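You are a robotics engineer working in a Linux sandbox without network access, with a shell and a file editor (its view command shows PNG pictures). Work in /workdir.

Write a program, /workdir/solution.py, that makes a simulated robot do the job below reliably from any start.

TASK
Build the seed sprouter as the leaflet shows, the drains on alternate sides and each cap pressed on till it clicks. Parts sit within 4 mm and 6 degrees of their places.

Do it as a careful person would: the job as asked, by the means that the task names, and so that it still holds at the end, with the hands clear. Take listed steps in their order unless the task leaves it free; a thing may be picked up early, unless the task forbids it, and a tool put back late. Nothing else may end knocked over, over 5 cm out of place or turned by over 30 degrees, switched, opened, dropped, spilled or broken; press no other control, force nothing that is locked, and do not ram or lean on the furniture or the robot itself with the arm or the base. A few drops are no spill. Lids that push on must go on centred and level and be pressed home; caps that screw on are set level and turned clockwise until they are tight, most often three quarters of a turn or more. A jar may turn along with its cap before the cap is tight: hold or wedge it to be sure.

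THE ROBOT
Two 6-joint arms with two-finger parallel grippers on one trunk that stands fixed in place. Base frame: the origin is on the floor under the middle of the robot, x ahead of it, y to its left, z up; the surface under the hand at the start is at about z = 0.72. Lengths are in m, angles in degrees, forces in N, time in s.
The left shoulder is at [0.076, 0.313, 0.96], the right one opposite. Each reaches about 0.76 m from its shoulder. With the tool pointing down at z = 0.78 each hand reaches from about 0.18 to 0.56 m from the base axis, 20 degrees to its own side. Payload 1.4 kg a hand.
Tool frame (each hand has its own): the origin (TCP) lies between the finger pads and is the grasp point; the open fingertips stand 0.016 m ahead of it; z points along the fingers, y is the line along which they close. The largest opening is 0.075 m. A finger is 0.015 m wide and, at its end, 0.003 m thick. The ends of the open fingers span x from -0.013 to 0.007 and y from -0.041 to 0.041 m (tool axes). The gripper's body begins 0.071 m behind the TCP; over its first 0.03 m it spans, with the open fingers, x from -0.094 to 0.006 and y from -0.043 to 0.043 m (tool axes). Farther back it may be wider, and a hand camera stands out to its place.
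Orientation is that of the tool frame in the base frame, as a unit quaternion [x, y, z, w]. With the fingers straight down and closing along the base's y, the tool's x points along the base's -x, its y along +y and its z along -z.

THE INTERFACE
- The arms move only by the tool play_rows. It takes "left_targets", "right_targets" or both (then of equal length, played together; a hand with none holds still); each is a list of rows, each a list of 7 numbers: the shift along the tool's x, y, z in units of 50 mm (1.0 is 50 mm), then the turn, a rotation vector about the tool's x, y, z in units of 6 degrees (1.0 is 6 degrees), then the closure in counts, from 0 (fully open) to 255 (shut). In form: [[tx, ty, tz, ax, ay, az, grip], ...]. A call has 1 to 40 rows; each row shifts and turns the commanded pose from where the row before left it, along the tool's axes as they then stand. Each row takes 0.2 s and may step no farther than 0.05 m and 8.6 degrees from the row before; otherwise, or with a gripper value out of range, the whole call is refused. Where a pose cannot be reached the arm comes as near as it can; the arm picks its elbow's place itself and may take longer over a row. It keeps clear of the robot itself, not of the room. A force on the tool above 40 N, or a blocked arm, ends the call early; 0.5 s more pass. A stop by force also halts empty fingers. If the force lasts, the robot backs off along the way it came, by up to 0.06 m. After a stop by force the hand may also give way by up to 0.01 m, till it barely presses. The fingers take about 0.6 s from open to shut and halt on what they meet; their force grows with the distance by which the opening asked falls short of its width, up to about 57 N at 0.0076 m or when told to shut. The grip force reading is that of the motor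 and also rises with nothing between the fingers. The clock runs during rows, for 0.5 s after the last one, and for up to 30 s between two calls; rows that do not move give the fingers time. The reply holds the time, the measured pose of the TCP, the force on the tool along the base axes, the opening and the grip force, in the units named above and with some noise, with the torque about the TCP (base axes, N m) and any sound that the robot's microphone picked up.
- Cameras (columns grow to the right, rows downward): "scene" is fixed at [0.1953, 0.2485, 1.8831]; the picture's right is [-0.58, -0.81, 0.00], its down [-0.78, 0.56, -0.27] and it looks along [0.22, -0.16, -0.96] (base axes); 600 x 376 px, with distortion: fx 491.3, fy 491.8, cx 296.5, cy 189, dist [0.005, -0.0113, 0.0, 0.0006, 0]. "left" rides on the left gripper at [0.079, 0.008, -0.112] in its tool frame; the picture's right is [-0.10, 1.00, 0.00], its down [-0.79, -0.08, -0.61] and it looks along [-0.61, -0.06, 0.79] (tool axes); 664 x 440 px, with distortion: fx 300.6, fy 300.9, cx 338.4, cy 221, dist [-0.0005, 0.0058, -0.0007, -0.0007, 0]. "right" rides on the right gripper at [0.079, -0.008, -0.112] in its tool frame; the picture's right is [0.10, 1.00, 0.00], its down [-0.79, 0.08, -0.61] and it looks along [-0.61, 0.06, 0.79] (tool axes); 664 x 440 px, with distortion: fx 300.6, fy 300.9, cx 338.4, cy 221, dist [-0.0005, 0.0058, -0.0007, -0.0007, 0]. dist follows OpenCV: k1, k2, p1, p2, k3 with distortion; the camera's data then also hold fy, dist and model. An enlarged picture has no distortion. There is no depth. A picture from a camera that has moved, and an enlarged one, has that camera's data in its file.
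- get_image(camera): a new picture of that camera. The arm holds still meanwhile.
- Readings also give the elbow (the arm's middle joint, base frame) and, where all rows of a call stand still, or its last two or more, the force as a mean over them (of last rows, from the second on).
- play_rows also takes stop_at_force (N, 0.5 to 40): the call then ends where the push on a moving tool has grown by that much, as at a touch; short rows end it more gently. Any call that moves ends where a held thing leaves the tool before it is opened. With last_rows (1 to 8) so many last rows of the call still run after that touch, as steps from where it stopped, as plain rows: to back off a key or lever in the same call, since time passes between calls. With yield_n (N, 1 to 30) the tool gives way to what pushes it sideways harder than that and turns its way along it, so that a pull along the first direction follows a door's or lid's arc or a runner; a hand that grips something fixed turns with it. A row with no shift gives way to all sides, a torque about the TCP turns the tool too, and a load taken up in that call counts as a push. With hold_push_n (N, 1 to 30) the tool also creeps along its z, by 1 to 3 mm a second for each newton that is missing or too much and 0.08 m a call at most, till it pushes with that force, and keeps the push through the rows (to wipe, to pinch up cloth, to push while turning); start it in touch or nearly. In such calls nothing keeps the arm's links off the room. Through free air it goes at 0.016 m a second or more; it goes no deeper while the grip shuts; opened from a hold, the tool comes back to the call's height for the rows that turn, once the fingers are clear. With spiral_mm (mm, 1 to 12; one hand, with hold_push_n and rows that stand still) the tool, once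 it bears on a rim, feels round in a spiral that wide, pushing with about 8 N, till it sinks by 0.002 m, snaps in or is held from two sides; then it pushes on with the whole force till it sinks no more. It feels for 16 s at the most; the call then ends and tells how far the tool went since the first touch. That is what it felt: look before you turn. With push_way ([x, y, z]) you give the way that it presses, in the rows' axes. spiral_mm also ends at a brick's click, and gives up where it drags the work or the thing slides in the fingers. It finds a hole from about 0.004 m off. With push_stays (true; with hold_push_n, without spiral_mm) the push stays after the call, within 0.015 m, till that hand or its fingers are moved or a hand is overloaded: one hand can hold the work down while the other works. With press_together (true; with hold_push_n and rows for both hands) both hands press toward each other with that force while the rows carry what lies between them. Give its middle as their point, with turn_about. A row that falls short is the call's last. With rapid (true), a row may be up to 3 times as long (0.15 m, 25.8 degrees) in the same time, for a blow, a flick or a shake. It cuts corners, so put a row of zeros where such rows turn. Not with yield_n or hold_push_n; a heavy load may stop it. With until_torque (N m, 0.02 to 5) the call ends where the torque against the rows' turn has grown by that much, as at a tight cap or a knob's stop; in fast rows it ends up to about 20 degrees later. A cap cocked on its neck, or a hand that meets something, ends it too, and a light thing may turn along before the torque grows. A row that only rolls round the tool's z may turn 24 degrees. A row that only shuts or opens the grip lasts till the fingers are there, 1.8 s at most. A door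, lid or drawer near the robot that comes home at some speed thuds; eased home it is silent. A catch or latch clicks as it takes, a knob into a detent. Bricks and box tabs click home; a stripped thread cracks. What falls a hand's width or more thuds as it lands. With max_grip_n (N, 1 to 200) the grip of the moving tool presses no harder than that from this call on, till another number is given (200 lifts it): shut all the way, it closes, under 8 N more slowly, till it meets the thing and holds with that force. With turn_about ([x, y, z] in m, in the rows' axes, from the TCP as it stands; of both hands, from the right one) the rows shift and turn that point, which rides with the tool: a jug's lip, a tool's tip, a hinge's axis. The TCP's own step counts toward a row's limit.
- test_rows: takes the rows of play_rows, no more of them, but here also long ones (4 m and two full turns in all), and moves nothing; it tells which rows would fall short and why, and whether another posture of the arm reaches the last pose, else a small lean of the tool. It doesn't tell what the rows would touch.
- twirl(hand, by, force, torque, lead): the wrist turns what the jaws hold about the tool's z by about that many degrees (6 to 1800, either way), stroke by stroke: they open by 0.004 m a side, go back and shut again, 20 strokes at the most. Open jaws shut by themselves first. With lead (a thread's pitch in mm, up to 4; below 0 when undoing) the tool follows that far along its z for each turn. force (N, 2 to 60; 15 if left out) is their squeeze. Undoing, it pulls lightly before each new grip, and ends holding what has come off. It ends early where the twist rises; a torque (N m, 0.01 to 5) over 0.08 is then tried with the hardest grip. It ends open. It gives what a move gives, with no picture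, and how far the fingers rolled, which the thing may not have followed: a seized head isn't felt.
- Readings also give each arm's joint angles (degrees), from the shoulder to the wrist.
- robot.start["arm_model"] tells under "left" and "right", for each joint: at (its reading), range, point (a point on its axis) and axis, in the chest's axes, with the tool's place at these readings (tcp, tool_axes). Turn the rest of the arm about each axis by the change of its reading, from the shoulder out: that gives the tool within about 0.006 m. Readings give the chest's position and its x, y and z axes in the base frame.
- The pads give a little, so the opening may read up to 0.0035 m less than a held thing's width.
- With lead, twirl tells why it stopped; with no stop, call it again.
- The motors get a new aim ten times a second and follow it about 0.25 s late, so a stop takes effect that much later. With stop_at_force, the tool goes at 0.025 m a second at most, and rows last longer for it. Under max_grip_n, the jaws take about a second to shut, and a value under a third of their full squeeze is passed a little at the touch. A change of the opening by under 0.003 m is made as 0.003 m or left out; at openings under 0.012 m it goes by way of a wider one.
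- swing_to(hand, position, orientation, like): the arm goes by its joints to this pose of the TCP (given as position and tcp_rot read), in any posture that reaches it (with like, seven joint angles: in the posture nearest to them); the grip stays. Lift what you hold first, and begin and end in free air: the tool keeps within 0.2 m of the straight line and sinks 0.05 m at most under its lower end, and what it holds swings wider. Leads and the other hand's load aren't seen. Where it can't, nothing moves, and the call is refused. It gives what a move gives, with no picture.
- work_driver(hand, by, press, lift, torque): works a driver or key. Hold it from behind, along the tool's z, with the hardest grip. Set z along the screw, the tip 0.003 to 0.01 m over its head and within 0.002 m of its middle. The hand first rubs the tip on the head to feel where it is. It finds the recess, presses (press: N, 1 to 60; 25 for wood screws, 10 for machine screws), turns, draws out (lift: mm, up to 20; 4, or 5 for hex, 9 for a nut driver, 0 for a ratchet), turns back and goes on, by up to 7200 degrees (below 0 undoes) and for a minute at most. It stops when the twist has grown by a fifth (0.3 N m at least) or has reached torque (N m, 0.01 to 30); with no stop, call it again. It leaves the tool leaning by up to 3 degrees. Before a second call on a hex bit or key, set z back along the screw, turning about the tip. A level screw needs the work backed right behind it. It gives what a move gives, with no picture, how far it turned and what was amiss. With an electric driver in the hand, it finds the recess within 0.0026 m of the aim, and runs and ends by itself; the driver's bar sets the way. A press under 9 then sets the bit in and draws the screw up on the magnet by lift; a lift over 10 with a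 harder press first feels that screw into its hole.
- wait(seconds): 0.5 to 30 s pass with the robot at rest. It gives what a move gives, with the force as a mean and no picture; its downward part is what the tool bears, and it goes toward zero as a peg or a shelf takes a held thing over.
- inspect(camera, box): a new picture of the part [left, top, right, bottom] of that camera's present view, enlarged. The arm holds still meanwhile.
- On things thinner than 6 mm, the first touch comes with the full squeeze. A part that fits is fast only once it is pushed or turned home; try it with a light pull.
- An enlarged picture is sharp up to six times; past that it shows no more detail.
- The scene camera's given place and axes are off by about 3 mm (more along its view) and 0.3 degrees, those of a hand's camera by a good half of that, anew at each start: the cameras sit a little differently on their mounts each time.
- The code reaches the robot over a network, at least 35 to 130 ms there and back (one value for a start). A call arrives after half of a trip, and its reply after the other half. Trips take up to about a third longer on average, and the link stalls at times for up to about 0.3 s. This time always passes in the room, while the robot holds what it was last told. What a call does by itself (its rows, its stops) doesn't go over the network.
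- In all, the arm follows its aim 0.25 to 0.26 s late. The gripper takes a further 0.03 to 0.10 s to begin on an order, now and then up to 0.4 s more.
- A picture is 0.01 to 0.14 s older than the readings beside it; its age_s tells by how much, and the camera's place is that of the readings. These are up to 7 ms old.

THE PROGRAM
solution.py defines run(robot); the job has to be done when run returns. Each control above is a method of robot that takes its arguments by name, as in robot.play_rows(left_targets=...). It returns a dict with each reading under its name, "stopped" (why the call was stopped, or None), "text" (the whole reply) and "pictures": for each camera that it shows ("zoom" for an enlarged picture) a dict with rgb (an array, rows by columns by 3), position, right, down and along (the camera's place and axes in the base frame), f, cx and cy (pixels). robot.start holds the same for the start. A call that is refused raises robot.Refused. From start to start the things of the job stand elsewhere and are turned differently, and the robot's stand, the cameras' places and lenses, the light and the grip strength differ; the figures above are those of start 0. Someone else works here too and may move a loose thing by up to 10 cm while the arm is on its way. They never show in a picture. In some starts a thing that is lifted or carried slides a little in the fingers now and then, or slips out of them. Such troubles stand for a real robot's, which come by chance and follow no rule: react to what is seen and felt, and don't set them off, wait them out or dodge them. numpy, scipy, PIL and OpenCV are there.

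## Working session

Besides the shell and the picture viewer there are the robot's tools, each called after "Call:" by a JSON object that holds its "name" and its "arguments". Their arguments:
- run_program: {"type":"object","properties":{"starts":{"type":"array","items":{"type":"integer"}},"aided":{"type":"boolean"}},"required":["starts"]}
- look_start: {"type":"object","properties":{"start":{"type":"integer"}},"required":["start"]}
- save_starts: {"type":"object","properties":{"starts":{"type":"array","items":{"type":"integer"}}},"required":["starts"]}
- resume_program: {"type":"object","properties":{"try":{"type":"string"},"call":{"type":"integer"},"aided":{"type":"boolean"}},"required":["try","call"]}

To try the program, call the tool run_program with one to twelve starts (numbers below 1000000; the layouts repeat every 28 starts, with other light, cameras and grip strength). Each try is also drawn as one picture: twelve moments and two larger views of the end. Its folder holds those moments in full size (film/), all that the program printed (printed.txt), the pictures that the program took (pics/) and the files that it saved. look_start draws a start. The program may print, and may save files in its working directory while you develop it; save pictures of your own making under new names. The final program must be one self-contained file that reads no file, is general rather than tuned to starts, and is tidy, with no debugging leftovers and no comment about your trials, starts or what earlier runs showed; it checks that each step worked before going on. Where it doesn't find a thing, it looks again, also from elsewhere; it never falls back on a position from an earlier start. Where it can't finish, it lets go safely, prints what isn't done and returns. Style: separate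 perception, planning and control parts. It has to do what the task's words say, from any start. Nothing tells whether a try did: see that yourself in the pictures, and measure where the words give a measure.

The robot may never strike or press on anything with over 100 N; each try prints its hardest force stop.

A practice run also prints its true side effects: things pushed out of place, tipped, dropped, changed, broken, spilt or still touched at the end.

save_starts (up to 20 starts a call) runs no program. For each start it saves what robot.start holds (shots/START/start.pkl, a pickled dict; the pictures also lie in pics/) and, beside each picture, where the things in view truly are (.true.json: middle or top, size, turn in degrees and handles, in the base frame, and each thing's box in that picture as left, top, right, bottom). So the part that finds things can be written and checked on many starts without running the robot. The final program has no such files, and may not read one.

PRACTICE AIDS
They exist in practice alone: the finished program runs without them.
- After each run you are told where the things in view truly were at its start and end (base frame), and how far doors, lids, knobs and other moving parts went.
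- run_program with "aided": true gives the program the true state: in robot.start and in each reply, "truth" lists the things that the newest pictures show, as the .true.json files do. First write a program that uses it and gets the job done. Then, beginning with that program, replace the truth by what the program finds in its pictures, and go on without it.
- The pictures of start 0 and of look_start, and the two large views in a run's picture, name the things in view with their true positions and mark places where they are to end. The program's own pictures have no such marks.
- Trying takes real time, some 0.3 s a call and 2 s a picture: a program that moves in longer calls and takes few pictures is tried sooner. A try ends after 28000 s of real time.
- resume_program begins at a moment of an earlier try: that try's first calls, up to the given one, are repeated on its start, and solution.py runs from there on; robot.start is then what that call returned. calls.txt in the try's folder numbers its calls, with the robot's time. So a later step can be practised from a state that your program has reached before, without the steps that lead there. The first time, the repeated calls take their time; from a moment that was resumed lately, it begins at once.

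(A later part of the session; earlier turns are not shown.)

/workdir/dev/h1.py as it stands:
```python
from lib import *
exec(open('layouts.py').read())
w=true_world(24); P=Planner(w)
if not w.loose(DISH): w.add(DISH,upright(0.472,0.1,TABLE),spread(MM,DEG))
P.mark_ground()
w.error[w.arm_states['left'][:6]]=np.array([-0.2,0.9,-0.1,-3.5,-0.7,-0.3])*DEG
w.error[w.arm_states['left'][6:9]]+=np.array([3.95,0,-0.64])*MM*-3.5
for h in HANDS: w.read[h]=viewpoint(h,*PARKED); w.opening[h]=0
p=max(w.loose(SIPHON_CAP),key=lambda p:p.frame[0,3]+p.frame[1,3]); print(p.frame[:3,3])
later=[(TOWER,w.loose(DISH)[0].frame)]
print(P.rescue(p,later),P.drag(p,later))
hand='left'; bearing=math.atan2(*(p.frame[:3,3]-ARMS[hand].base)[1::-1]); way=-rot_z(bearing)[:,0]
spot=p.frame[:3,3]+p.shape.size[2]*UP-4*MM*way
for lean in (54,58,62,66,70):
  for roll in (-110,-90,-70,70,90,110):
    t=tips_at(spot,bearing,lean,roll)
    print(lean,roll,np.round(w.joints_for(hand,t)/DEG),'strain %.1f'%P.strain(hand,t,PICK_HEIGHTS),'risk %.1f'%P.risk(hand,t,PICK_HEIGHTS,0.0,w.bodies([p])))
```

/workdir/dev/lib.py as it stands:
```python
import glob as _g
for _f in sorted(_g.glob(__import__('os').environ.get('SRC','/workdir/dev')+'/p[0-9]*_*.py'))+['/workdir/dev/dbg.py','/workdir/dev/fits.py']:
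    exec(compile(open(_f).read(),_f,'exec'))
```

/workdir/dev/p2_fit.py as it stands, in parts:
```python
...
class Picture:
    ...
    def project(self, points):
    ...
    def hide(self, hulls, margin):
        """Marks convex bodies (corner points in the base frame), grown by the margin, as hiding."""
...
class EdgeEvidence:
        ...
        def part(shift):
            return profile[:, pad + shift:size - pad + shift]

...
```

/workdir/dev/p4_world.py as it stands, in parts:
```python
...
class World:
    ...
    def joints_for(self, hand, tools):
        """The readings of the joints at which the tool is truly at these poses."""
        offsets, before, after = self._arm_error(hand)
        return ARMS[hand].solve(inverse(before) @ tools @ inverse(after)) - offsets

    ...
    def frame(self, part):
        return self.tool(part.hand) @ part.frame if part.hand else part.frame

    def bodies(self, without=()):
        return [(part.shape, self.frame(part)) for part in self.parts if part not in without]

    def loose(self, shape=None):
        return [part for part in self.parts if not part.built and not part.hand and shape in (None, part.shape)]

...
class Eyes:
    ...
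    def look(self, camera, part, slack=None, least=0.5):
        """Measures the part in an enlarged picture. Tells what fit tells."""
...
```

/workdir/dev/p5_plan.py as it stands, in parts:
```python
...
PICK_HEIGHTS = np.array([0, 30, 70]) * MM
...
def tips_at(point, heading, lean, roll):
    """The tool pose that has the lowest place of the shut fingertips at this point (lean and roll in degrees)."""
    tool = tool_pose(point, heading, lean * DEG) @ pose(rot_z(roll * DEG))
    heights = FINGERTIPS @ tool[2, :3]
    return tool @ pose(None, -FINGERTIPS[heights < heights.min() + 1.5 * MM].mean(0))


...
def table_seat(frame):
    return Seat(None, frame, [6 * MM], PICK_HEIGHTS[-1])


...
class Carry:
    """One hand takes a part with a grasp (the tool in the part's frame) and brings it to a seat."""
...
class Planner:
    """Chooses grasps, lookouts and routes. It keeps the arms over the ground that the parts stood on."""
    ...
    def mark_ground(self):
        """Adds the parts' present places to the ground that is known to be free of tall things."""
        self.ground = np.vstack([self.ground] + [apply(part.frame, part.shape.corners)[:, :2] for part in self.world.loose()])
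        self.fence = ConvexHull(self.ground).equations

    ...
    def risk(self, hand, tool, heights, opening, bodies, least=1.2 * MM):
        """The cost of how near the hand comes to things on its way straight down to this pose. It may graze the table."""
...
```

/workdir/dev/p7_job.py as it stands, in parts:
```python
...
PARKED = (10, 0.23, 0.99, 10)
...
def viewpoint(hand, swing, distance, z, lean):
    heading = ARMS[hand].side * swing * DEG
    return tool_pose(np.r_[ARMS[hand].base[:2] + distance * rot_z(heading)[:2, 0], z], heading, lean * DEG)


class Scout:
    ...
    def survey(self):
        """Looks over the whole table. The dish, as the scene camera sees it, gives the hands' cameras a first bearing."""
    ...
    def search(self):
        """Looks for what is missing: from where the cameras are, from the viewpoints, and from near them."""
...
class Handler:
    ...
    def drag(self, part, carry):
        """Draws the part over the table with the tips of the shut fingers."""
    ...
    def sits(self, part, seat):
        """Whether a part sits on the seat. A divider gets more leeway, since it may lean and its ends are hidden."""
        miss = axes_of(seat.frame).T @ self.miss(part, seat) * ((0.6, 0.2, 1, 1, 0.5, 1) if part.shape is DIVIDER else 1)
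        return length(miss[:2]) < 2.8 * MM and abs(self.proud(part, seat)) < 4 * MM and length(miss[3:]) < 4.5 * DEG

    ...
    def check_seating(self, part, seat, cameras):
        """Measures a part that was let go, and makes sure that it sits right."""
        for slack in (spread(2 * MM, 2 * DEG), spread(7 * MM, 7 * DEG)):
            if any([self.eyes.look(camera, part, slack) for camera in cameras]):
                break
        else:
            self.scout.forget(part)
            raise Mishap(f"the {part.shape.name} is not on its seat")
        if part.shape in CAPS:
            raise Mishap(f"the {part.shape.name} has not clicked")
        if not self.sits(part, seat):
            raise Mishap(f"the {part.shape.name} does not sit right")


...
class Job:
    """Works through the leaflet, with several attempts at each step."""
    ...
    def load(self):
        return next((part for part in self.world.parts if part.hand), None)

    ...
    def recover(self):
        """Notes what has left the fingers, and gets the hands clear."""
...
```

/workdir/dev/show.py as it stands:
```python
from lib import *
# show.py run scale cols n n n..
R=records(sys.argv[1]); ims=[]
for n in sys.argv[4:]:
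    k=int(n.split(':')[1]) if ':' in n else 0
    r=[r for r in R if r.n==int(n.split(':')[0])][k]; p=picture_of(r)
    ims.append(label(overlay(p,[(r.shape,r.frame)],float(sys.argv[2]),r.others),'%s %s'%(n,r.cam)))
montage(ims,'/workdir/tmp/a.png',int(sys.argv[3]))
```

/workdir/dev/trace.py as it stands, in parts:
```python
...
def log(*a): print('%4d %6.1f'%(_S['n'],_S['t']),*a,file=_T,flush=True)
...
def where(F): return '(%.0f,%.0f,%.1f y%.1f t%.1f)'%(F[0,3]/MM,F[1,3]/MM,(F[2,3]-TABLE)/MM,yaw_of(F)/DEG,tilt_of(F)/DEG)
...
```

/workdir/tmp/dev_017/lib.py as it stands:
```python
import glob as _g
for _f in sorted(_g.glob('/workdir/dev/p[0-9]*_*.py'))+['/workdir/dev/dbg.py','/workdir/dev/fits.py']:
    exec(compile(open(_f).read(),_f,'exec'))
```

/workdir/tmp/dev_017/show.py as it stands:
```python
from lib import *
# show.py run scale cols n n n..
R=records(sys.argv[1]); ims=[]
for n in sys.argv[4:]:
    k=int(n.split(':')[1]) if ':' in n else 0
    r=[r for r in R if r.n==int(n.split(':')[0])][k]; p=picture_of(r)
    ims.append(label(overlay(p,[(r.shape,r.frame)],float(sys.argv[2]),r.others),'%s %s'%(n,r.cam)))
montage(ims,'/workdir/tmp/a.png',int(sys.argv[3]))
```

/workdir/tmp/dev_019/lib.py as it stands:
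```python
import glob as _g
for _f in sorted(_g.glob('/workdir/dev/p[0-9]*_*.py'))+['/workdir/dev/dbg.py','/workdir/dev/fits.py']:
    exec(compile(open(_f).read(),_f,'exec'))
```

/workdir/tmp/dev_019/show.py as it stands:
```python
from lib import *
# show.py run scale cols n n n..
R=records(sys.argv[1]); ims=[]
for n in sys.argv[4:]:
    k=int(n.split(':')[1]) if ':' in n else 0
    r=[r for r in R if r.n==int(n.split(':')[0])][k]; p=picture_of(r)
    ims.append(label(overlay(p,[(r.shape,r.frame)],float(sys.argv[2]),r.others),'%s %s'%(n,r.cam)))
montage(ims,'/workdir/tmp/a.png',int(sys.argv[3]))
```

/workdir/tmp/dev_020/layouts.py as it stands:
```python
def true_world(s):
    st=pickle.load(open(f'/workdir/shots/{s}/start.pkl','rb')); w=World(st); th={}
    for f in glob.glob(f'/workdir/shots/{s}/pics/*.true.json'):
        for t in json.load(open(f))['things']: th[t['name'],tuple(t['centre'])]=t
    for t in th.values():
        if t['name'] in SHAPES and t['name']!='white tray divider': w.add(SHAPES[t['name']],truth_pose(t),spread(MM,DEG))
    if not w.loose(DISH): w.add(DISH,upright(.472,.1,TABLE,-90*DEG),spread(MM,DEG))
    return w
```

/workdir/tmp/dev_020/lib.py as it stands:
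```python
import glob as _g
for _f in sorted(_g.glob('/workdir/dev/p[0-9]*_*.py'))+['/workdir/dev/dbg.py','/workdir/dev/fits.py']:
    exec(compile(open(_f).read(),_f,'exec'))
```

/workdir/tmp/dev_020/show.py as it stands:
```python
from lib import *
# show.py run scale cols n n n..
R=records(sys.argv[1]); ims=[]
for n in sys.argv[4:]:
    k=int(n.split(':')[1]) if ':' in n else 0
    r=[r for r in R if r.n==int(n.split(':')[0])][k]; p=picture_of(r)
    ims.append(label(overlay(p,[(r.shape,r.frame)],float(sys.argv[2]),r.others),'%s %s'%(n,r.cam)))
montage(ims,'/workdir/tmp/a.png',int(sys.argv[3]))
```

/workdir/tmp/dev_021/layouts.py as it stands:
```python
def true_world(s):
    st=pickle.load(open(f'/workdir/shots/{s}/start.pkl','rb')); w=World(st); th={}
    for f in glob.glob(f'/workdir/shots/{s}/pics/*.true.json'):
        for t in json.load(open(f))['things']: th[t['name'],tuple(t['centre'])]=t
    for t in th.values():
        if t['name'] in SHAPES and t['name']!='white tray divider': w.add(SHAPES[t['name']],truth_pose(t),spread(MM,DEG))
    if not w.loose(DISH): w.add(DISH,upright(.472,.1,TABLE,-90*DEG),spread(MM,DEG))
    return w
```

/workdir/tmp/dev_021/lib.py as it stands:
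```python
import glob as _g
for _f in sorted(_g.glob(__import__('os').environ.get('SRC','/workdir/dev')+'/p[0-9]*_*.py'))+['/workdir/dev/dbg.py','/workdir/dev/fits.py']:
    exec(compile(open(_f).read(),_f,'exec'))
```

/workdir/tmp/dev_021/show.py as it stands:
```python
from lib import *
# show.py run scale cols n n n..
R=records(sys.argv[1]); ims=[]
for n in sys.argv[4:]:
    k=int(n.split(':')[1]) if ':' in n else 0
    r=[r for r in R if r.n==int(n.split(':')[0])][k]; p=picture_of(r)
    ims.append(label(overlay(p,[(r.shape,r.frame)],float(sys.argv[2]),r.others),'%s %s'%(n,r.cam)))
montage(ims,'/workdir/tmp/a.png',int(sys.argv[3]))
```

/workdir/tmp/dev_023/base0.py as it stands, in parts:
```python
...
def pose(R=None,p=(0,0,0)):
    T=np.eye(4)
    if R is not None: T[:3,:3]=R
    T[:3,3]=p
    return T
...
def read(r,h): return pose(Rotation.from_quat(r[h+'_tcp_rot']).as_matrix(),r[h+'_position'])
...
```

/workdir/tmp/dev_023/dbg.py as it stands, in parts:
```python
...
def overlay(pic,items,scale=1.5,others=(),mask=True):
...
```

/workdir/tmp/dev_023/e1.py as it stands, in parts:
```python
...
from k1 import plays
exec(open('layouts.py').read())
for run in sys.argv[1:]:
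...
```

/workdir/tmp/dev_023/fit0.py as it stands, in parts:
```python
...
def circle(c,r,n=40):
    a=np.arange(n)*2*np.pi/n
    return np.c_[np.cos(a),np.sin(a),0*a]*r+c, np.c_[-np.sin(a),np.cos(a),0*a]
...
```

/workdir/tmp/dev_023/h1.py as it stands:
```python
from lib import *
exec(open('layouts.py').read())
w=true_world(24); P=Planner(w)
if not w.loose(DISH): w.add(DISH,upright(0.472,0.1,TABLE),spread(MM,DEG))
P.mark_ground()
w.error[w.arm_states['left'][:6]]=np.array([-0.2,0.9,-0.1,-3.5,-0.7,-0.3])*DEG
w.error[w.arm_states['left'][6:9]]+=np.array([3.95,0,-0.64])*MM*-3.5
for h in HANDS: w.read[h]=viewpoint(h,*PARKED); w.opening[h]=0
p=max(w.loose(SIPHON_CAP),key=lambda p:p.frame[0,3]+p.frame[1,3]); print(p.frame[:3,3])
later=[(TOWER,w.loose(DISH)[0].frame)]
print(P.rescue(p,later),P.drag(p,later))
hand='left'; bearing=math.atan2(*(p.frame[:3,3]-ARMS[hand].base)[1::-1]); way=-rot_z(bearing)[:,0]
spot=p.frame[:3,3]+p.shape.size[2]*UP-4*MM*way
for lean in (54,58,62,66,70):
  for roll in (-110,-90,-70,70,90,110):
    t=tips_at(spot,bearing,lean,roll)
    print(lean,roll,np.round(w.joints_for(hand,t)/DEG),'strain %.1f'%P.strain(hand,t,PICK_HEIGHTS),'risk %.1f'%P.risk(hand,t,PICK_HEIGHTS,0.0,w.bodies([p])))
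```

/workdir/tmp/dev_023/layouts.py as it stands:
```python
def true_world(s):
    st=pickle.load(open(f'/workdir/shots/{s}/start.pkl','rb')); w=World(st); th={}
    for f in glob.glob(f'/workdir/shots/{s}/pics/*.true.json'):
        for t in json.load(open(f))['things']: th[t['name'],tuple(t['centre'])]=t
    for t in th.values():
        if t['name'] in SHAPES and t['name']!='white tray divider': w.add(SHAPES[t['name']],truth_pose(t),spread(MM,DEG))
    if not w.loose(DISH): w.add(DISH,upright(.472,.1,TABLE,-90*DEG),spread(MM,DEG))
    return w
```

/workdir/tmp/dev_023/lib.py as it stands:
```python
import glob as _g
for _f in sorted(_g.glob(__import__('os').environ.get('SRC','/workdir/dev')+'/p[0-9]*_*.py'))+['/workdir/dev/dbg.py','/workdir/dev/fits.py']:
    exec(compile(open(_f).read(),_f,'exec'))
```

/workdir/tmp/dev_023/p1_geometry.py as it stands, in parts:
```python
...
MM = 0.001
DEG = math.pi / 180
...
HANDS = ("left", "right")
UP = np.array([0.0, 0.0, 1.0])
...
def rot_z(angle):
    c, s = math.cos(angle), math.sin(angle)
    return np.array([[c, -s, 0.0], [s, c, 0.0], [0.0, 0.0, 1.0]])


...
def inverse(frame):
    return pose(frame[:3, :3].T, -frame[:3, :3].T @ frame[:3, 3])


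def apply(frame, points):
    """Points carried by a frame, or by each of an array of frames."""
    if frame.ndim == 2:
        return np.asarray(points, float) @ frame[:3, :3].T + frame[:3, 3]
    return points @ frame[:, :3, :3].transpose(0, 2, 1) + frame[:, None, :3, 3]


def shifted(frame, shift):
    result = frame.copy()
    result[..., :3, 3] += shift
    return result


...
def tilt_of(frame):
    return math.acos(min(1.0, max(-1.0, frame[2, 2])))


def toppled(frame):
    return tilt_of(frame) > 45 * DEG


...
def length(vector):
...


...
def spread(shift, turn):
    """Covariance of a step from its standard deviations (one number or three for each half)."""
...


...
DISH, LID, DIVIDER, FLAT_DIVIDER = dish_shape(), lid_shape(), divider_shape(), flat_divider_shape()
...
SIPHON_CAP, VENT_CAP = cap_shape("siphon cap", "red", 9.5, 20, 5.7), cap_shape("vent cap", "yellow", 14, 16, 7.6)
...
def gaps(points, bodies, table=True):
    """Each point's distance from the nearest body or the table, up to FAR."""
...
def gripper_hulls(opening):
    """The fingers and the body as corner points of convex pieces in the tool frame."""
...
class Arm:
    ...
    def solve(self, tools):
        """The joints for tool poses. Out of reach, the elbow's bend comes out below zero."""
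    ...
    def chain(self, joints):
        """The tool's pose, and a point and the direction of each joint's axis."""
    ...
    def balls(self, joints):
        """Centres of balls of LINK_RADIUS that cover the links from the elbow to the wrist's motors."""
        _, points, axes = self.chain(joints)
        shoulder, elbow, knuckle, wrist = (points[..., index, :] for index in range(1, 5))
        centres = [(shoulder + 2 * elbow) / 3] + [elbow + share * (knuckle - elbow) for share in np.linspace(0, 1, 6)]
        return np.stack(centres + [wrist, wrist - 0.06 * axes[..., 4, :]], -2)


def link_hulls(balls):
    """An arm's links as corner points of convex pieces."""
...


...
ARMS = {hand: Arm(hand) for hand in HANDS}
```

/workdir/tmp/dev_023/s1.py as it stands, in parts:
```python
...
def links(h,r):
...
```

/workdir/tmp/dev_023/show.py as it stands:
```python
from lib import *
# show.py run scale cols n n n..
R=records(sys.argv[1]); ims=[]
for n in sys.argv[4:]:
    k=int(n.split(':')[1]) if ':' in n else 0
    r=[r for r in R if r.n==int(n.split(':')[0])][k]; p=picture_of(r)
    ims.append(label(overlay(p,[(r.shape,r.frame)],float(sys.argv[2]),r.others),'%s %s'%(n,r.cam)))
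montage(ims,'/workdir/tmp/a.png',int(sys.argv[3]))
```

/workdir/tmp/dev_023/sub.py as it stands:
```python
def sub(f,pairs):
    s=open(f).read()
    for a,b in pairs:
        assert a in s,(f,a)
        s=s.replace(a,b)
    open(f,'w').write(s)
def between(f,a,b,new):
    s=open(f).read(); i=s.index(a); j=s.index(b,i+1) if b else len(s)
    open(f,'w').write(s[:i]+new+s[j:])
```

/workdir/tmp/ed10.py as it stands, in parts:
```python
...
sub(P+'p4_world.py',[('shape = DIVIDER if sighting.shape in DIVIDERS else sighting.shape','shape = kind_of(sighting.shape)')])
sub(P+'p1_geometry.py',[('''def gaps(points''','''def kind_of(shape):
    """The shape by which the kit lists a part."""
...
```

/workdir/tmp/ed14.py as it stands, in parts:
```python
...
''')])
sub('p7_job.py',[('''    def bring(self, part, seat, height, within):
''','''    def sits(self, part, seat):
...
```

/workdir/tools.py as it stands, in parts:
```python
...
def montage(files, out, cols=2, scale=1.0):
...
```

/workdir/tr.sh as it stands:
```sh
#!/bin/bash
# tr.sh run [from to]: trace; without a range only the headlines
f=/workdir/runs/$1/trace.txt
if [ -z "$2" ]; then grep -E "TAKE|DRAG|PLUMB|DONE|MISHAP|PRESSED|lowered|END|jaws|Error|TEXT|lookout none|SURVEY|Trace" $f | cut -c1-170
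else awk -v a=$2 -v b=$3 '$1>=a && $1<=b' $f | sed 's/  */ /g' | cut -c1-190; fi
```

```bash
cd /workdir/dev && cat > h2.py <<'E'
from lib import *
import zlib
run=sys.argv[1]; ims=[]
plays,start=pickle.loads(zlib.decompress(open(f'/workdir/runs/{run}/plays.bin','rb').read()))
for n in map(int,sys.argv[2:]):
    pic=load(run,n); rep=([r for k,_,r in plays if k<=n] or [start])[-1]
    S=2.0
    for hand in HANDS:
        q=ARMS[hand].solve(pose(Rotation.from_quat(rep[hand+'_tcp_rot']).as_matrix(),rep[hand+'_position']))
        tool,pts,axes=ARMS[hand].chain(q)
        pic.hide([apply(tool,h) for h in gripper_hulls(0.0)],2*MM)
        pic.hide(link_hulls(ARMS[hand].balls(q)),10*MM)
    im=overlay(pic,[],S)
    for hand in HANDS:
        q=ARMS[hand].solve(pose(Rotation.from_quat(rep[hand+'_tcp_rot']).as_matrix(),rep[hand+'_position']))
        tool,pts,axes=ARMS[hand].chain(q); print(hand,np.round(q/DEG),np.round(pts,3)[:4].tolist(),rep[hand+'_elbow'])
        for u in pic.project(pts): cv2.circle(im,tuple((u*S).astype(int).tolist()),5,(0,0,255),-1)
    ims.append(im)
montage(ims,'/workdir/tmp/a.png',1)
E
python3 h2.py 027_start52 150
```

```text
left [40. 44. 65. 75.  0. 40.] [[0.06, 0.3, 0.96], [0.075, 0.313, 0.96], [0.216, 0.43, 1.15], [0.399, 0.583, 1.069]] [0.2159, 0.43, 1.1499]
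right [-10. -11.  97.  82.   0.  -1.] [[0.06, -0.3, 0.96], [0.08, -0.303, 0.96], [0.03, -0.295, 1.219], [0.278, -0.337, 1.237]] [0.0301, -0.295, 1.2189]
```

View /workdir/tmp/a.png

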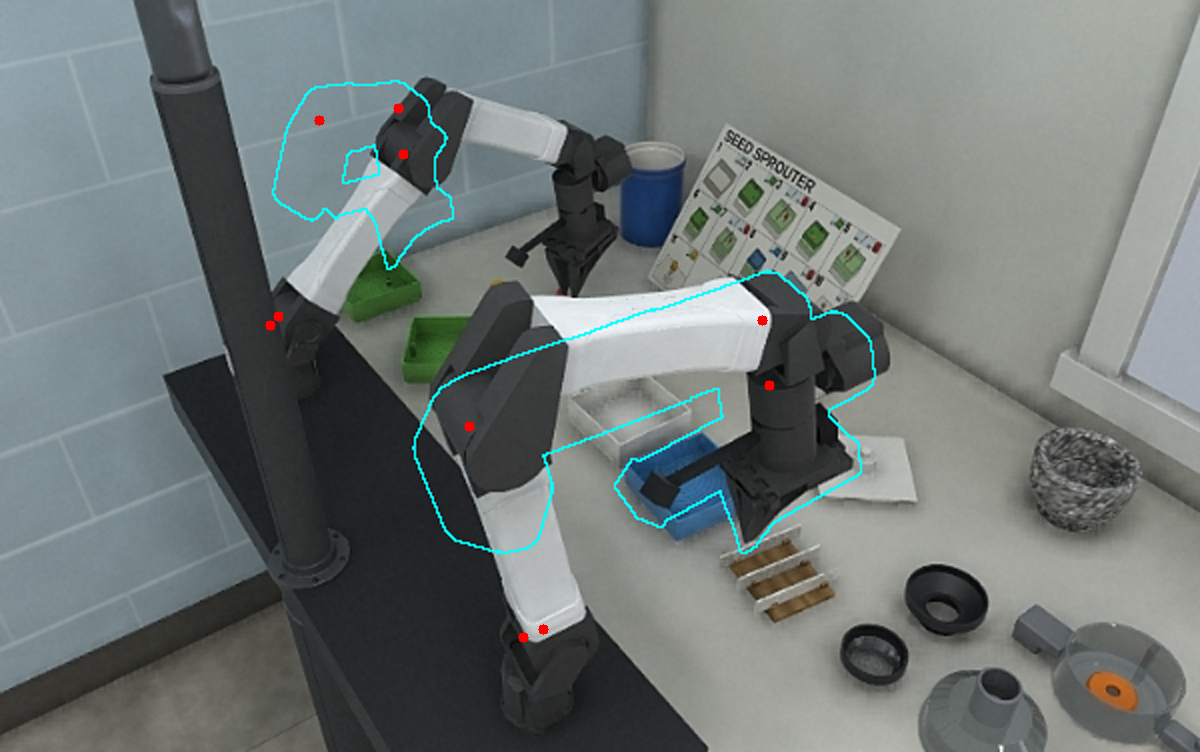

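```bash
cd /workdir && ./tr.sh 027_start51 146 166 | grep -v "loosen"| cut -c1-150 | head -60
```

```text
 146 140.3 fit r x3.1 seed tray n151 m0.94 0.84 r0.91 s0.91 [0.7 -0.3 0.0|-0.0 0.0 -0.0] sd [0.6 0.6 0.5|0.2 0.3 0.3]
 146 140.3 fit r x3.1 divider n69 m0.86 0.76 r0.00 s0.83 [0.3 0.5 0.1|1.2 -0.1 -0.0] sd [0.6 0.7 0.6|0.6 0.4 0.5]
 146 140.3 fit r x3.1 divider n69 m0.88 0.85 r0.00 s0.87 [0.3 0.8 0.1|1.9 -0.1 -0.1] sd [0.6 0.8 4.4|0.8 7.1 0.7]
 146 140.3 bring to 25.5 from [0.4 -0.8 26.1|0.1 0.0 -0.2]
 147 142.5 play l 6 d=1.1 g255 (409.3 100.4 98.2) F [0.0, -0.1, 0.7] o=1.8 
 148 144.3 play l 6 d=1.2 g255 (409.0 100.4 99.0) F [0.2, -0.9, 1.6] o=1.8 
 149 144.3 fit l x1.6 seed tray n144 m0.91 0.78 r0.83 s0.86 [0.6 0.2 -0.2|0.1 -0.0 -0.0] sd [0.6 0.6 0.6|0.3 0.3 0.3]
 149 144.3 fit l x1.6 seed tray n144 m0.91 0.79 r0.84 s0.86 [0.6 0.2 -0.2|0.1 -0.0 -0.0] sd [4.3 4.3 0.6|0.3 0.3 2.8]
 150 144.3 fit r x3.1 seed tray n151 m0.95 0.85 r0.92 s0.91 [0.3 -0.3 -0.1|-0.0 0.0 -0.0] sd [0.6 0.6 0.6|0.2 0.3 0.3]
 150 144.3 fit r x3.1 divider n69 m0.87 0.76 r0.00 s0.84 [0.1 0.4 0.1|1.0 -0.1 -0.1] sd [0.6 0.7 0.6|0.6 0.4 0.4]
 150 144.3 fit r x3.1 divider n69 m0.89 0.86 r0.00 s0.88 [0.1 0.6 0.1|1.7 -0.2 -0.3] sd [0.6 0.8 4.4|0.8 7.1 0.7]
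 150 144.3 LOWER from [-0.7 0.1 25.0|0.3 0.0 -0.1] in hand (-3,0,-693.7 y95.7 t160.3)
 150 144.3 inch [-0. -0. -5.] lag 0.0
 151 145.7 play l 2 d=5.0 g255 (408.3 99.6 94.5) F [0.4, 0.6, 0.9] o=1.8 
 151 145.7 inch [-0. -0. -5.] lag 0.7
 152 146.7 play l 2 d=5.0 g255 (407.9 99.3 89.2) F [-0.2, 0.0, 0.9] o=1.8 
 152 146.7 inch [-0. -0. -5.] lag 0.4
 153 147.7 play l 2 d=5.0 g255 (409.0 99.5 83.3) F [-0.2, 0.5, 1.3] o=1.8 
 153 147.7 inch [-0. -0. -5.] lag -0.5
 154 148.6 play l 2 d=5.0 g255 (409.4 99.9 79.3) F [-0.3, 0.7, 1.9] o=1.8 
 154 148.6 inch [-0. -0. -5.] lag 0.5
 155 149.6 play l 2 d=5.0 g255 (409.8 99.5 74.0) F [0.9, 0.7, 1.1] o=1.8 
 155 149.6 inch [-0. -0. -2.] lag 0.2
 156 150.6 play l 2 d=2.0 g255 (410.0 100.5 73.1) F [1.5, -2.2, 9.2] o=1.8 
 156 150.6 lowered [0.3 0.6 -0.7|0.4 -0.1 0.1] lag 1.3
 157 150.6 fit l x1.4 seed tray n135 m0.90 0.79 r0.80 s0.85 [0.1 0.5 -0.7|0.1 0.0 0.1] sd [1.1 1.0 1.0|0.4 0.4 0.4]
 157 150.6 fit l x1.4 seed tray n135 m0.90 0.79 r0.80 s0.85 [0.1 0.5 -0.7|0.1 0.0 0.1] sd [4.4 4.4 1.1|0.4 0.4 2.9]
 158 150.6 fit r x3.1 seed tray n148 m0.95 0.84 r0.62 s0.84 [0.1 -0.7 -0.0|-0.0 0.0 -0.0] sd [0.7 0.7 0.7|0.3 0.3 0.3]
 158 150.6 fit r x3.1 seed tray n148 m0.95 0.84 r0.62 s0.84 [0.1 -0.9 0.1|-0.0 0.0 0.0] sd [4.3 4.3 0.7|0.3 0.3 2.8]
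 158 150.6 fit r x3.1 divider n69 m0.91 0.95 r0.00 s0.92 [0.1 0.1 -0.1|0.3 0.0 0.0] sd [0.7 0.7 0.7|0.6 0.4 0.5]
 158 150.6 let go at [0.0 -0.1 -0.5|0.3 -0.0 0.1]
 159 153.5 play l 2 d=0.0 g207 (410.2 100.4 73.7) F [-0.1, 0.4, -0.1] o=13.8 
 160 155.5 play l 7 d=62.0 g207 (410.6 98.6 131.1) F [-0.3, 1.0, -2.1] o=13.8 
 161 155.5 fit r x3.1 seed tray n169 m0.96 0.85 r0.71 s0.87 [-0.0 -0.4 0.1|0.0 0.0 0.0] sd [0.5 0.6 0.5|0.2 0.2 0.2]
 161 155.5 fit r x3.1 seed tray n169 m0.96 0.85 r0.71 s0.87 [-0.1 -0.5 0.2|0.0 0.0 0.0] sd [4.3 4.3 0.5|0.3 0.3 2.8]
 162 155.5 fit r x5.1 divider n88 m0.88 0.84 r0.00 s0.87 [-0.1 -0.5 0.2|0.6 0.3 0.3] sd [1.5 1.6 1.5|1.5 1.5 1.5]
 162 155.5 fit r x5.1 divider n88 m0.97 0.98 r0.00 s0.97 [-0.2 0.3 0.6|3.9 0.7 0.8] sd [1.5 3.2 3.2|3.2 3.2 3.2]
 163 155.5 fit l x2.2 divider n88 m0.67 0.67 r0.00 s0.67 [0.0 -2.6 1.6|-3.2 -0.3 -0.5] sd [1.6 2.6 2.1|1.4 1.3 1.9]
 163 155.5 fit l x2.2 divider n88 m0.73 0.79 r0.00 s0.75 [-0.7 -3.0 4.5|-4.9 2.6 -0.4] sd [1.6 3.8 3.5|3.2 3.1 3.4]
 163 155.5 MISHAP the divider does not sit right
 163 155.5 TAKE divider (421,99,52.2 y89.9 t2.4) left lean 0 cost 1.1 
 164 159.6 play r 14 d=267.3 g255 (290.2 -335.1 269.3) F [2.3, 0.1, 0.2] o=0.0 
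 165 160.7 play l 2 d=0.0 g194 (410.4 98.3 131.6) F [3.5, -1.1, -0.7] o=17.9 
 166 162.5 play l 6 d=19.9 g194 (423.0 101.0 150.4) F [-4.9, 2.7, -0.1] o=17.9 
```

```bash
cd /workdir/dev && python3 show.py 027_start51 0.9 2 158:2 162:0 162:1 163:1 2>&1 | tail -3
```

```text
(no output)
```

View /workdir/tmp/a.png

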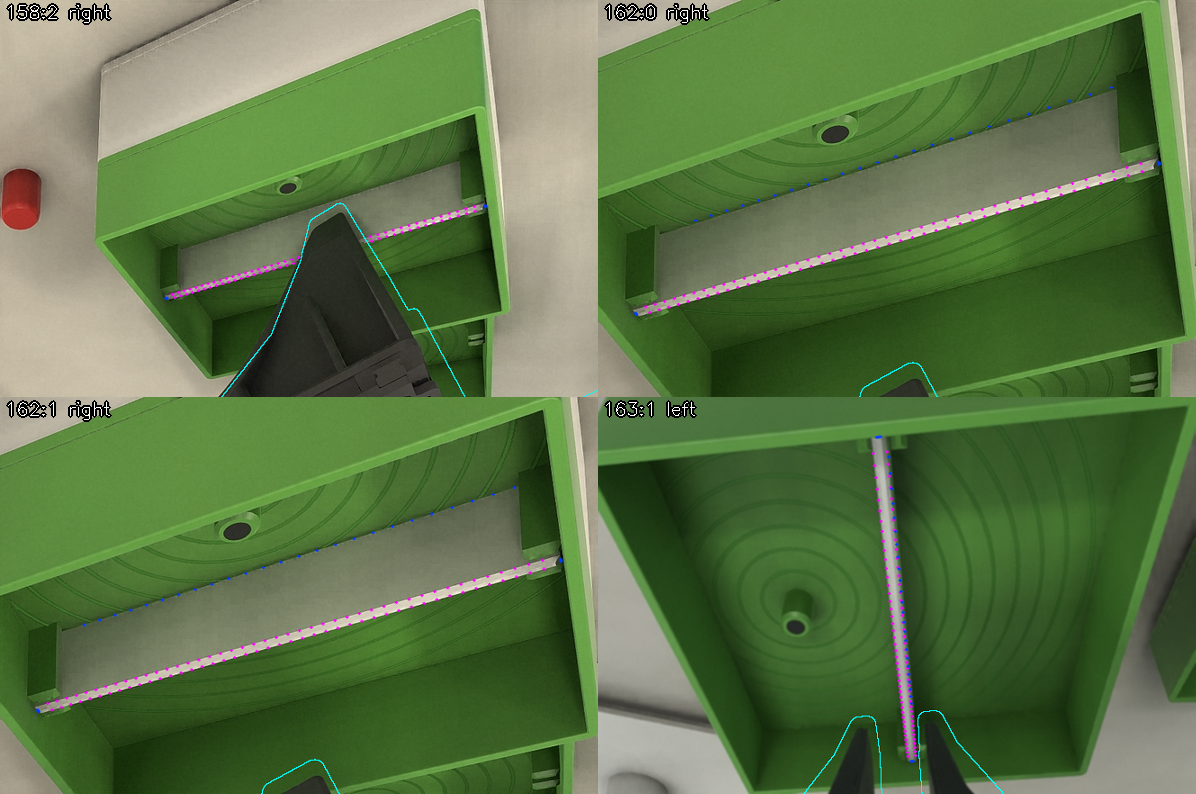

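```bash
cd /workdir/dev && cat > ../tmp/ed15.py <<'E'
from sub import *
sub('p1_geometry.py',[('''that cover the links from the elbow to the wrist's motors."""''','''that cover the links. The forearm sets off from a crook over the elbow."""'''),
('''        centres = [(shoulder + 2 * elbow) / 3] + [elbow + share * (knuckle - elbow) for share in np.linspace(0, 1, 6)]
''','''        crook = elbow + 0.25 * np.cross(knuckle - elbow, axes[..., 2, :])
        centres = [shoulder, (shoulder + 2 * elbow) / 3, elbow] + [crook + share * (knuckle - crook) for share in np.linspace(0, 1, 6)]
''')])
sub('p7_job.py',[('''and makes sure that it sits right."""
        for slack in (spread(2 * MM, 2 * DEG), spread(7 * MM, 7 * DEG)):
            if any([self.eyes.look(camera, part, slack) for camera in cameras]):
                break
''','''and makes sure that it sits right. One good look at a divider will do."""
        for slack in (spread(2 * MM, 2 * DEG), spread(7 * MM, 7 * DEG)):
            seen = False
            for camera in cameras:
                if not (seen and part.shape is DIVIDER and self.sits(part, seat)):
                    seen |= bool(self.eyes.look(camera, part, slack))
            if seen:
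                break
''')])
E
PYTHONPATH=. python3 ../tmp/ed15.py && python3 h1.py; cd ..; grep -h "DRAG\|VARIANT" runs/02[3-7]*/trace.txt runs/022*/trace.txt | cut -c1-170
```

```text
[0.714 0.6   0.72 ]
None <lib.Carry object at 0x7fbf25e0f610>
54 -110 [  28.   90.   19.   21.    3. -107.] strain inf risk 1.1
54 -90 [ 29.  97.   1.  32.   4. -87.] strain inf risk 1.1
54 -70 [ 29.  96.  -4.  34.   4. -67.] strain inf risk 0.8
54 70 [20. 96. -4. 34. -3. 68.] strain inf risk 0.0
54 90 [20. 97. -0. 32. -3. 88.] strain inf risk 0.0
54 110 [ 21.  90.  18.  22.  -3. 108.] strain inf risk 0.5
58 -110 [  28.   88.   26.   11.    3. -108.] strain 1.8 risk inf
58 -90 [ 29.  89.  20.  16.   4. -87.] strain inf risk 0.8
58 -70 [ 29.  94.   8.  24.   4. -67.] strain inf risk 0.6
58 70 [20. 96.  4. 26. -4. 68.] strain inf risk 0.0
58 90 [20. 90. 19. 17. -4. 88.] strain inf risk 0.0
58 110 [ 20.  88.  26.  12.  -3. 108.] strain 1.9 risk inf
62 -110 [  28.   88.   31.    3.    4. -108.] strain 1.3 risk inf
62 -90 [ 29.  88.  27.   7.   4. -87.] strain 1.5 risk 0.6
62 -70 [ 29.  89.  22.  11.   4. -67.] strain inf risk 0.4
62 70 [20. 89. 20. 12. -4. 68.] strain inf risk 0.0
62 90 [20. 88. 26.  7. -4. 88.] strain 1.6 risk 0.0
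62 110 [ 20.  88.  30.   3.  -3. 108.] strain 1.4 risk inf
66 -110 [  28.   88.   33.   -4.    4. -108.] strain 1.3 risk inf
66 -90 [ 29.  88.  31.  -1.   4. -88.] strain 1.0 risk 0.6
66 -70 [ 29.  87.  28.   2.   4. -68.] strain 1.2 risk 0.3
66 70 [20. 88. 27.  3. -4. 68.] strain 1.3 risk 0.1
66 90 [20. 88. 30. -1. -4. 89.] strain 1.1 risk 0.2
66 110 [ 20.  89.  33.  -4.  -3. 109.] strain 1.4 risk inf
70 -110 [  28.   90.   34.  -11.    4. -108.] strain 1.4 risk inf
70 -90 [ 29.  89.  33.  -9.   4. -88.] strain 0.9 risk 1.9
70 -70 [ 29.  88.  32.  -6.   4. -68.] strain 0.8 risk 1.0
70 70 [20. 88. 31. -5. -4. 69.] strain 0.8 risk 0.8
70 90 [20. 89. 32. -8. -4. 89.] strain 0.9 risk 1.6
70 110 [ 20.  90.  34. -10.  -4. 109.] strain 1.5 risk inf
  72   54.1 DRAG siphon cap (730,543,-0.0 y-0.0 t0.0) left lean 58 cost 4.6 to (687,528,-0.0 y-0.0 t0.0)
  73   53.0 DRAG siphon cap (730,544,-0.0 y-0.0 t0.0) left lean 58 cost 4.6 to (687,528,-0.0 y-0.0 t0.0)
  77   60.8 DRAG siphon cap (731,548,0.0 y0.0 t0.0) left lean 58 cost 5.2 to (689,533,0.0 y0.0 t0.0)
  64   47.5 DRAG siphon cap (762,288,-0.0 y-0.0 t0.0) left lean 54 cost 3.4 to (717,289,-0.0 y-0.0 t0.0)
  66   50.2 DRAG siphon cap (730,544,0.0 y-0.0 t0.0) left lean 62 cost 4.4 to (687,528,0.0 y-0.0 t0.0)
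  82   66.9 VARIANT siphon cap (729,544,-0.0 y-0.0 t0.0) -> (405,-313,-0.0 y120.1 t0.0) wanted (687,528,0.0 y-0.0 t0.0) J [15. 81. 41. -5. -4. 88.] []
  82   66.9 VARIANT none siphon cap (690,173,-0.0 y0.0 t0.0)
  82   66.9 VARIANT none siphon cap (662,260,-0.0 y0.0 t0.0)
  82   66.9 VARIANT none siphon cap (654,302,-0.0 y0.0 t0.0)
  65   47.1 DRAG siphon cap (724,379,-0.0 y-0.0 t0.0) left lean 62 cost 3.9 to (679,373,-0.0 y-0.0 t0.0)
  80   65.1 VARIANT siphon cap (724,379,0.0 y-0.0 t0.0) -> (722,379,0.0 y0.0 t0.0) wanted (679,373,-0.0 y-0.0 t0.0) J [ 12.  72.  63. -17.   4. -88.] []
  80   65.1 VARIANT none vent cap (650,470,-0.0 y-0.0 t0.0)
  80   65.1 DRAG siphon cap (635,185,-0.0 y-0.0 t0.0) left lean 66 cost 5.2 to (566,199,-0.0 y-0.0 t0.0)
  95   80.4 VARIANT siphon cap (635,185,-0.0 y-0.0 t0.0) -> (624,187,9.4 y169.6 t87.7) wanted (566,199,-0.0 y-0.0 t0.0) J [ -5.  64.  92. -42.   6. -88.] []
  95   80.4 DRAG siphon cap (641,297,0.0 y0.0 t0.0) left lean 62 cost 3.8 to (596,297,0.0 y0.0 t0.0)
 109  101.3 VARIANT siphon cap (641,297,0.0 y0.0 t0.0) -> (643,298,0.0 y-0.0 t0.0) wanted (596,297,0.0 y0.0 t0.0) J [ -6.  61.  93. -35.  -5.  87.] []
  60   45.6 DRAG siphon cap (716,599,-0.0 y0.0 t0.0) left lean 66 cost 5.0 to (675,580,-0.0 y0.0 t0.0)
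  74   64.3 VARIANT siphon cap (716,599,-0.0 y0.0 t0.0) -> (700,592,0.0 y0.0 t0.0) wanted (675,580,-0.0 y0.0 t0.0) J [20. 85. 39. -9. -4. 88.] []
  74   64.3 VARIANT none siphon cap (652,243,-0.0 y0.0 t0.0)
  74   64.3 DRAG siphon cap (585,444,-0.0 y-0.0 t0.0) left lean 66 cost 6.4 to (548,470,-0.0 y-0.0 t0.0)
  88   84.9 VARIANT siphon cap (586,444,-0.0 y-0.0 t0.0) -> (551,468,-0.0 y-0.0 t0.0) wanted (548,470,-0.0 y-0.0 t0.0) J [ 22.  60. 104. -50.   6. -87.] []
  88   84.9 VARIANT none vent cap (510,533,-0.0 y0.0 t0.0)
  64   46.5 DRAG siphon cap (762,288,-0.0 y-0.0 t0.0) left lean 62 cost 3.8 to (717,289,-0.0 y-0.0 t0.0)
  76   64.1 VARIANT siphon cap (763,288,-0.0 y-0.0 t0.0) -> (723,288,0.0 y0.0 t0.0) wanted (717,289,-0.0 y-0.0 t0.0) J [-6. 79. 47. -8. -4. 88.] []
  76   64.1 VARIANT none siphon cap (602,106,-0.0 y-0.0 t0.0)
  76   64.1 VARIANT none siphon cap (601,410,-0.0 y-0.0 t0.0)
  76   64.1 VARIANT none siphon cap (546,327,-0.0 y-0.0 t0.0)
 158  140.2 DRAG siphon cap (727,544,-0.0 y-0.0 t0.0) left lean 62 cost 4.4 to (685,529,-0.0 y-0.0 t0.0)
 163  150.3 DRAG siphon cap (729,550,0.0 y-0.0 t0.0) left lean 62 cost 4.6 to (687,534,0.0 y-0.0 t0.0)
 206  196.0 DRAG siphon cap (727,545,0.0 y0.0 t0.0) left lean 62 cost 4.4 to (685,530,0.0 y0.0 t0.0)
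 269  267.9 DRAG siphon cap (726,544,0.0 y0.0 t0.0) left lean 62 cost 4.4 to (684,529,0.0 y0.0 t0.0)
  66   49.2 DRAG siphon cap (718,598,-0.0 y0.0 t0.0) left lean 66 cost 5.0 to (677,579,-0.0 y0.0 t0.0)
  63   48.9 DRAG lid (793,-200,-0.0 y69.0 t0.0) right lean 38 cost 2.6 to (748,-206,-0.0 y69.0 t0.0)
```

```bash
cd /workdir/dev && python3 - <<'E'
from lib import *
st=pickle.load(open('/workdir/shots/0/start.pkl','rb'))
for j in st['arm_model']['left']['joints'] if 'joints' in st['arm_model']['left'] else st['arm_model']['left'].items(): print(j)
q=ARMS['left'].solve(pose(Rotation.from_quat(st['left_tcp_rot']).as_matrix(),st['left_position'])); print(np.round(q/DEG,1))
E
cd ..; ./tr.sh 027_start52 66 78 | grep -v "loosen\| fit "; ./tr.sh 026_start24 60 72 | grep -v "loosen\| fit "; ./tr.sh 027_start43 206 219 | grep -v "loosen\| fit "
```

```text
('at', [-39.07, 4.47, 0.0, 90.4, 84.7, 90.47, -38.85])
('range', [[-148.0, 173.0], [-88.0, 118.0], [0.0, 0.0], [2.0, 175.0], [-88.0, 88.0], [2.0, 178.0], [-118.0, 118.0]])
('point', [[0.06, 0.3, -0.0409], [0.0755, 0.3126, 0.0], [0.0755, 0.3126, 0.0], [0.0915, 0.3255, 0.2632], [0.285, 0.4826, 0.3022], [0.3161, 0.5079, 0.2285], [0.2854, 0.4834, 0.1929]])
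('axis', [[0.0, 0.0, -1.0], [-0.6303, 0.7764, 0.0], [0.0, 0.0, 0.0], [-0.6303, 0.7764, 0.0], [-0.6303, 0.7764, 0.0], [0.7764, 0.6302, 0.0076], [-0.0008, -0.0112, 0.9999]])
('slides', [False, False, False, False, False, False, False])
('tcp', [0.2415, 0.4847, 0.0619])
('tool_axes', [[-1.0, -0.0039, -0.0008], [-0.0039, 0.9999, 0.0111], [0.0008, 0.0112, -0.9999]])
[39.1  4.5 76.6 98.5 -0.4 38.8]
 66 49.2 SURVEY missing [] errors [array([-0.2, 0.7, -0.2, -3.1, -0.8, -0.4]), array([-0. , 0.8, -0.2, 2.6, -0.2, 1.3])]
 66 49.2 DRAG siphon cap (718,598,-0.0 y0.0 t0.0) left lean 66 cost 5.0 to (677,579,-0.0 y0.0 t0.0)
 67 55.1 play l 21 d=466.6 g255 (719.5 588.7 83.9) F [-5.0, -2.4, 1.9] o=0.0 
 69 57.2 play l 7 d=8.1 g255 (717.9 597.7 89.4) F [-1.5, -0.5, 1.7] o=0.0 
 71 59.5 play l 8 d=48.4 g255 (716.0 597.3 38.9) F [-4.9, -2.6, 3.0] o=0.0 
 72 59.5 vague siphon cap 1.0
 73 61.3 play l 5 d=16.5 g255 (717.1 596.5 21.9) F [-7.9, -3.2, 3.4] o=0.0 
 74 61.3 inch [-0. -0. -8.7] lag 0.0
 75 62.4 play l 2 d=8.7 g255 (717.0 596.1 15.1) F [-4.2, -1.1, 2.8] o=0.0 
 76 63.8 play l 4 d=18.8 g255 (715.4 595.9 14.2) F [3.7, 1.5, 1.4] o=0.0 
 76 63.8 pushed 3.0 F [3.7 1.5 1.4] drift [-1.6 -0.2 -0.9|0.1 -0.1 0.0]
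 77 65.7 play l 7 d=50.3 g255 (662.7 571.9 -2.8) F [3.4, 1.7, -3.0] o=0.0 
 77 65.7 pushed 3.0 F [ 3.4 1.7 -3. ] drift [-8.8 -2.7 -17.9|-1.6 3.4 -0.1]
 78 67.9 play l 8 d=68.9 g255 (661.3 572.2 66.4) F [3.2, 1.6, -2.3] o=0.0 
 78 67.9 FORGET siphon cap (719,599,-0.0 y0.0 t0.0)
 60 45.6 SURVEY missing [] errors [array([-0.2, 0.9, -0.1, -3.6, -0.7, -0.3]), array([ 0. , 0.9, 0.1, 2.2, -0.1, 1.7])]
 60 45.6 DRAG siphon cap (716,599,-0.0 y0.0 t0.0) left lean 66 cost 5.0 to (675,580,-0.0 y0.0 t0.0)
 61 51.1 play l 21 d=466.1 g255 (716.6 588.8 88.3) F [-7.4, -2.5, 3.0] o=0.0 
 63 53.2 play l 7 d=7.6 g255 (715.9 599.2 90.0) F [2.1, 0.7, 0.2] o=0.0 
 65 55.5 play l 8 d=46.3 g255 (714.3 597.2 44.8) F [-0.5, -0.6, 1.6] o=0.0 
 66 55.5 vague siphon cap 1.0
 67 57.4 play l 6 d=20.4 g255 (714.2 596.7 22.1) F [-5.0, -1.9, 3.2] o=0.0 
 68 57.4 inch [-0. -0. -7.2] lag 0.0
 69 58.5 play l 2 d=7.2 g255 (714.4 597.8 15.6) F [-5.3, -2.1, 2.4] o=0.0 
 70 59.8 play l 4 d=18.8 g255 (714.3 597.6 13.9) F [1.1, -0.5, 3.5] o=0.0 
 70 59.8 pushed 3.0 F [ 1.1 -0.5 3.5] drift [-0.1 -0.2 -1.7|-0.0 0.3 -0.3]
 71 61.9 play l 7 d=49.8 g255 (662.2 574.2 -1.9) F [5.1, 1.5, -4.3] o=0.0 
 71 61.9 pushed 3.0 F [ 5.1 1.5 -4.3] drift [-7.2 -2.3 -17.5|-1.1 3.4 -0.6]
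 72 64.3 play l 9 d=69.1 g255 (662.0 574.7 66.6) F [2.8, 1.4, -1.4] o=0.0 
 72 64.3 FORGET siphon cap (716,599,-0.0 y0.0 t0.0)
 206 196.0 DONE seed tray rel [-0.1 -0.2 -0.1|0.3 -0.0 0.0] at (471,50,38.8 y-89.8 t0.3)
 206 196.0 tick seed tray
 206 196.0 DRAG siphon cap (727,545,0.0 y0.0 t0.0) left lean 62 cost 4.4 to (685,530,0.0 y0.0 t0.0)
 207 200.7 play r 17 d=315.4 g255 (290.1 -338.0 269.1) F [2.2, 0.6, 1.4] o=0.0 
 208 201.9 play l 2 d=0.0 g255 (471.7 114.5 116.1) F [-0.1, 1.3, -1.0] o=0.0 
 209 206.8 play l 21 d=401.4 g255 (727.2 533.7 88.9) F [-6.2, -1.8, 2.5] o=0.0 
 211 209.1 play l 8 d=44.6 g255 (728.3 535.0 45.1) F [-4.3, -0.8, 1.5] o=0.0 
 212 209.1 vague siphon cap 1.0
 213 210.9 play l 6 d=20.2 g255 (727.6 534.7 23.4) F [-4.4, -0.6, 2.7] o=0.0 
 214 210.9 inch [-0. -0. -8.1] lag 0.0
 215 212.1 play l 2 d=8.1 g255 (728.9 534.5 17.4) F [-9.1, -2.1, 3.8] o=0.0 
 216 213.5 play l 4 d=16.5 g255 (728.1 533.9 15.7) F [2.0, 0.2, 2.5] o=0.0 
 216 213.5 pushed 3.0 F [2. 0.2 2.5] drift [-0.8 -0.6 -1.7|-0.1 0.3 -0.0]
 217 215.5 play l 7 d=49.9 g255 (672.8 514.2 -0.8) F [2.8, 0.8, -2.4] o=0.0 
 217 215.5 pushed 3.0 F [ 2.8 0.8 -2.4] drift [-9.3 -2.7 -18.2|-1.0 3.6 -0.2]
 218 217.6 play l 8 d=67.2 g255 (673.0 514.0 68.0) F [2.9, 0.9, -1.4] o=0.0 
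 218 217.6 FORGET siphon cap (727,546,0.0 y0.0 t0.0)
```

```bash
cd /workdir/dev && cat > x_drag.py <<'E'
_VARS=[(66,90,11),(62,90,11),(58,110,4),(58,90,11),(66,100,10),(58,90,4),(62,100,9),(70,90,12)]
def _plan(P,p,lean,roll,beyond):
    w=P.world; bodies=w.bodies(without=[p]); outline=apply(p.frame,p.shape.points); best=None
    for hand,aside,yaw,sign in itertools.product(HANDS,(0,-25,25),(0,-15,15,-30,30),(1,-1)):
        bearing=math.atan2(*(p.frame[:3,3]-ARMS[hand].base)[1::-1])+yaw*DEG; way=-rot_z(bearing+aside*DEG)[:,0]; d=40*MM
        room=gaps(outline+np.linspace(0.2,1.1,10)[:,None,None]*d*way,bodies,table=False).min()
        tool=tips_at(p.frame[:3,3]+(p.shape.size[2]-(beyond>5)*MM)*UP-(beyond*MM+(p.shape.size[0]-19*MM)/2)*way,bearing,lean,sign*roll)
        if room<4*MM or ARMS[hand].slack(w.joints_for(hand,tool))<-2*DEG: continue
        cost=max(P.risk(hand,shifted(tool,s*d*way+6*MM*UP),PICK_HEIGHTS,0.0,bodies) for s in (0,.5,1))+abs(aside)/10+abs(yaw)/10
        if cost<12 and (not best or cost<best.cost): best=Carry(cost,hand,inverse(p.frame)@tool,table_seat(shifted(p.frame,d*way)))
    return best
def _xrun(self):
    w,m,H,P=self.world,self.motion,self.handler,self.planner
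    self.scout.survey()
    far=lambda p:-min(length((p.frame[:3,3]-ARMS[h].base)[:2]) for h in HANDS)
    k=0
    for n in range(8):
        lean,roll,beyond=_VARS[n]
        for p in sorted(w.loose(),key=far):
            c=p.shape is SIPHON_CAP and not toppled(p.frame) and _plan(P,p,lean,roll,beyond)
            if c: break
        else: log('VARIANT none',_VARS[n]); continue
        try:
            H.drag(p,c); self.scout.search(); q=w.parts[-1]
            log('VARIANT',_VARS[n],where(p.frame),'moved %.0f tilt %.0f'%(length((q.frame-p.frame)[:2,3])/MM,tilt_of(q.frame)/DEG),'J',np.round(w.joints_for(c.hand,p.frame@c.grasp)/DEG),q.shape.name,[s.name for s in self.scout.missing])
        except Mishap as e:
            self.recover(); self.scout.search()
Job.run=_xrun
E
cd .. && ./build.sh x_drag.py && cd dev && python3 - <<'E'
from lib import *
exec(open('layouts.py').read())
src=open('x_drag.py').read().replace('Job.run=_xrun','')
exec(src)
for s in (24,15,8,19,5,21):
    try: w=true_world(s)
    except Exception as e: print(s,e); continue
    P=Planner(w); P.mark_ground()
    for h in HANDS: w.read[h]=viewpoint(h,*PARKED); w.opening[h]=0
    print(s,[[int(bool(_plan(P,p,*v))) for v in _VARS[:3]] for p in w.loose(SIPHON_CAP)])
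E
```

```text
2591 lines
24 [[1, 1, 1], [1, 1, 1], [0, 0, 0], [1, 1, 1]]
15 [[1, 1, 1], [1, 1, 1], [1, 1, 1], [1, 1, 1]]
8 [[0, 0, 0], [1, 1, 1], [1, 1, 1], [1, 1, 1]]
19 [[1, 1, 1], [1, 1, 1], [1, 1, 1], [0, 0, 0]]
5 [[1, 1, 1], [0, 0, 0], [0, 0, 0], [1, 1, 1]]
21 [[1, 1, 1], [1, 1, 1], [1, 1, 1], [1, 1, 1]]
```

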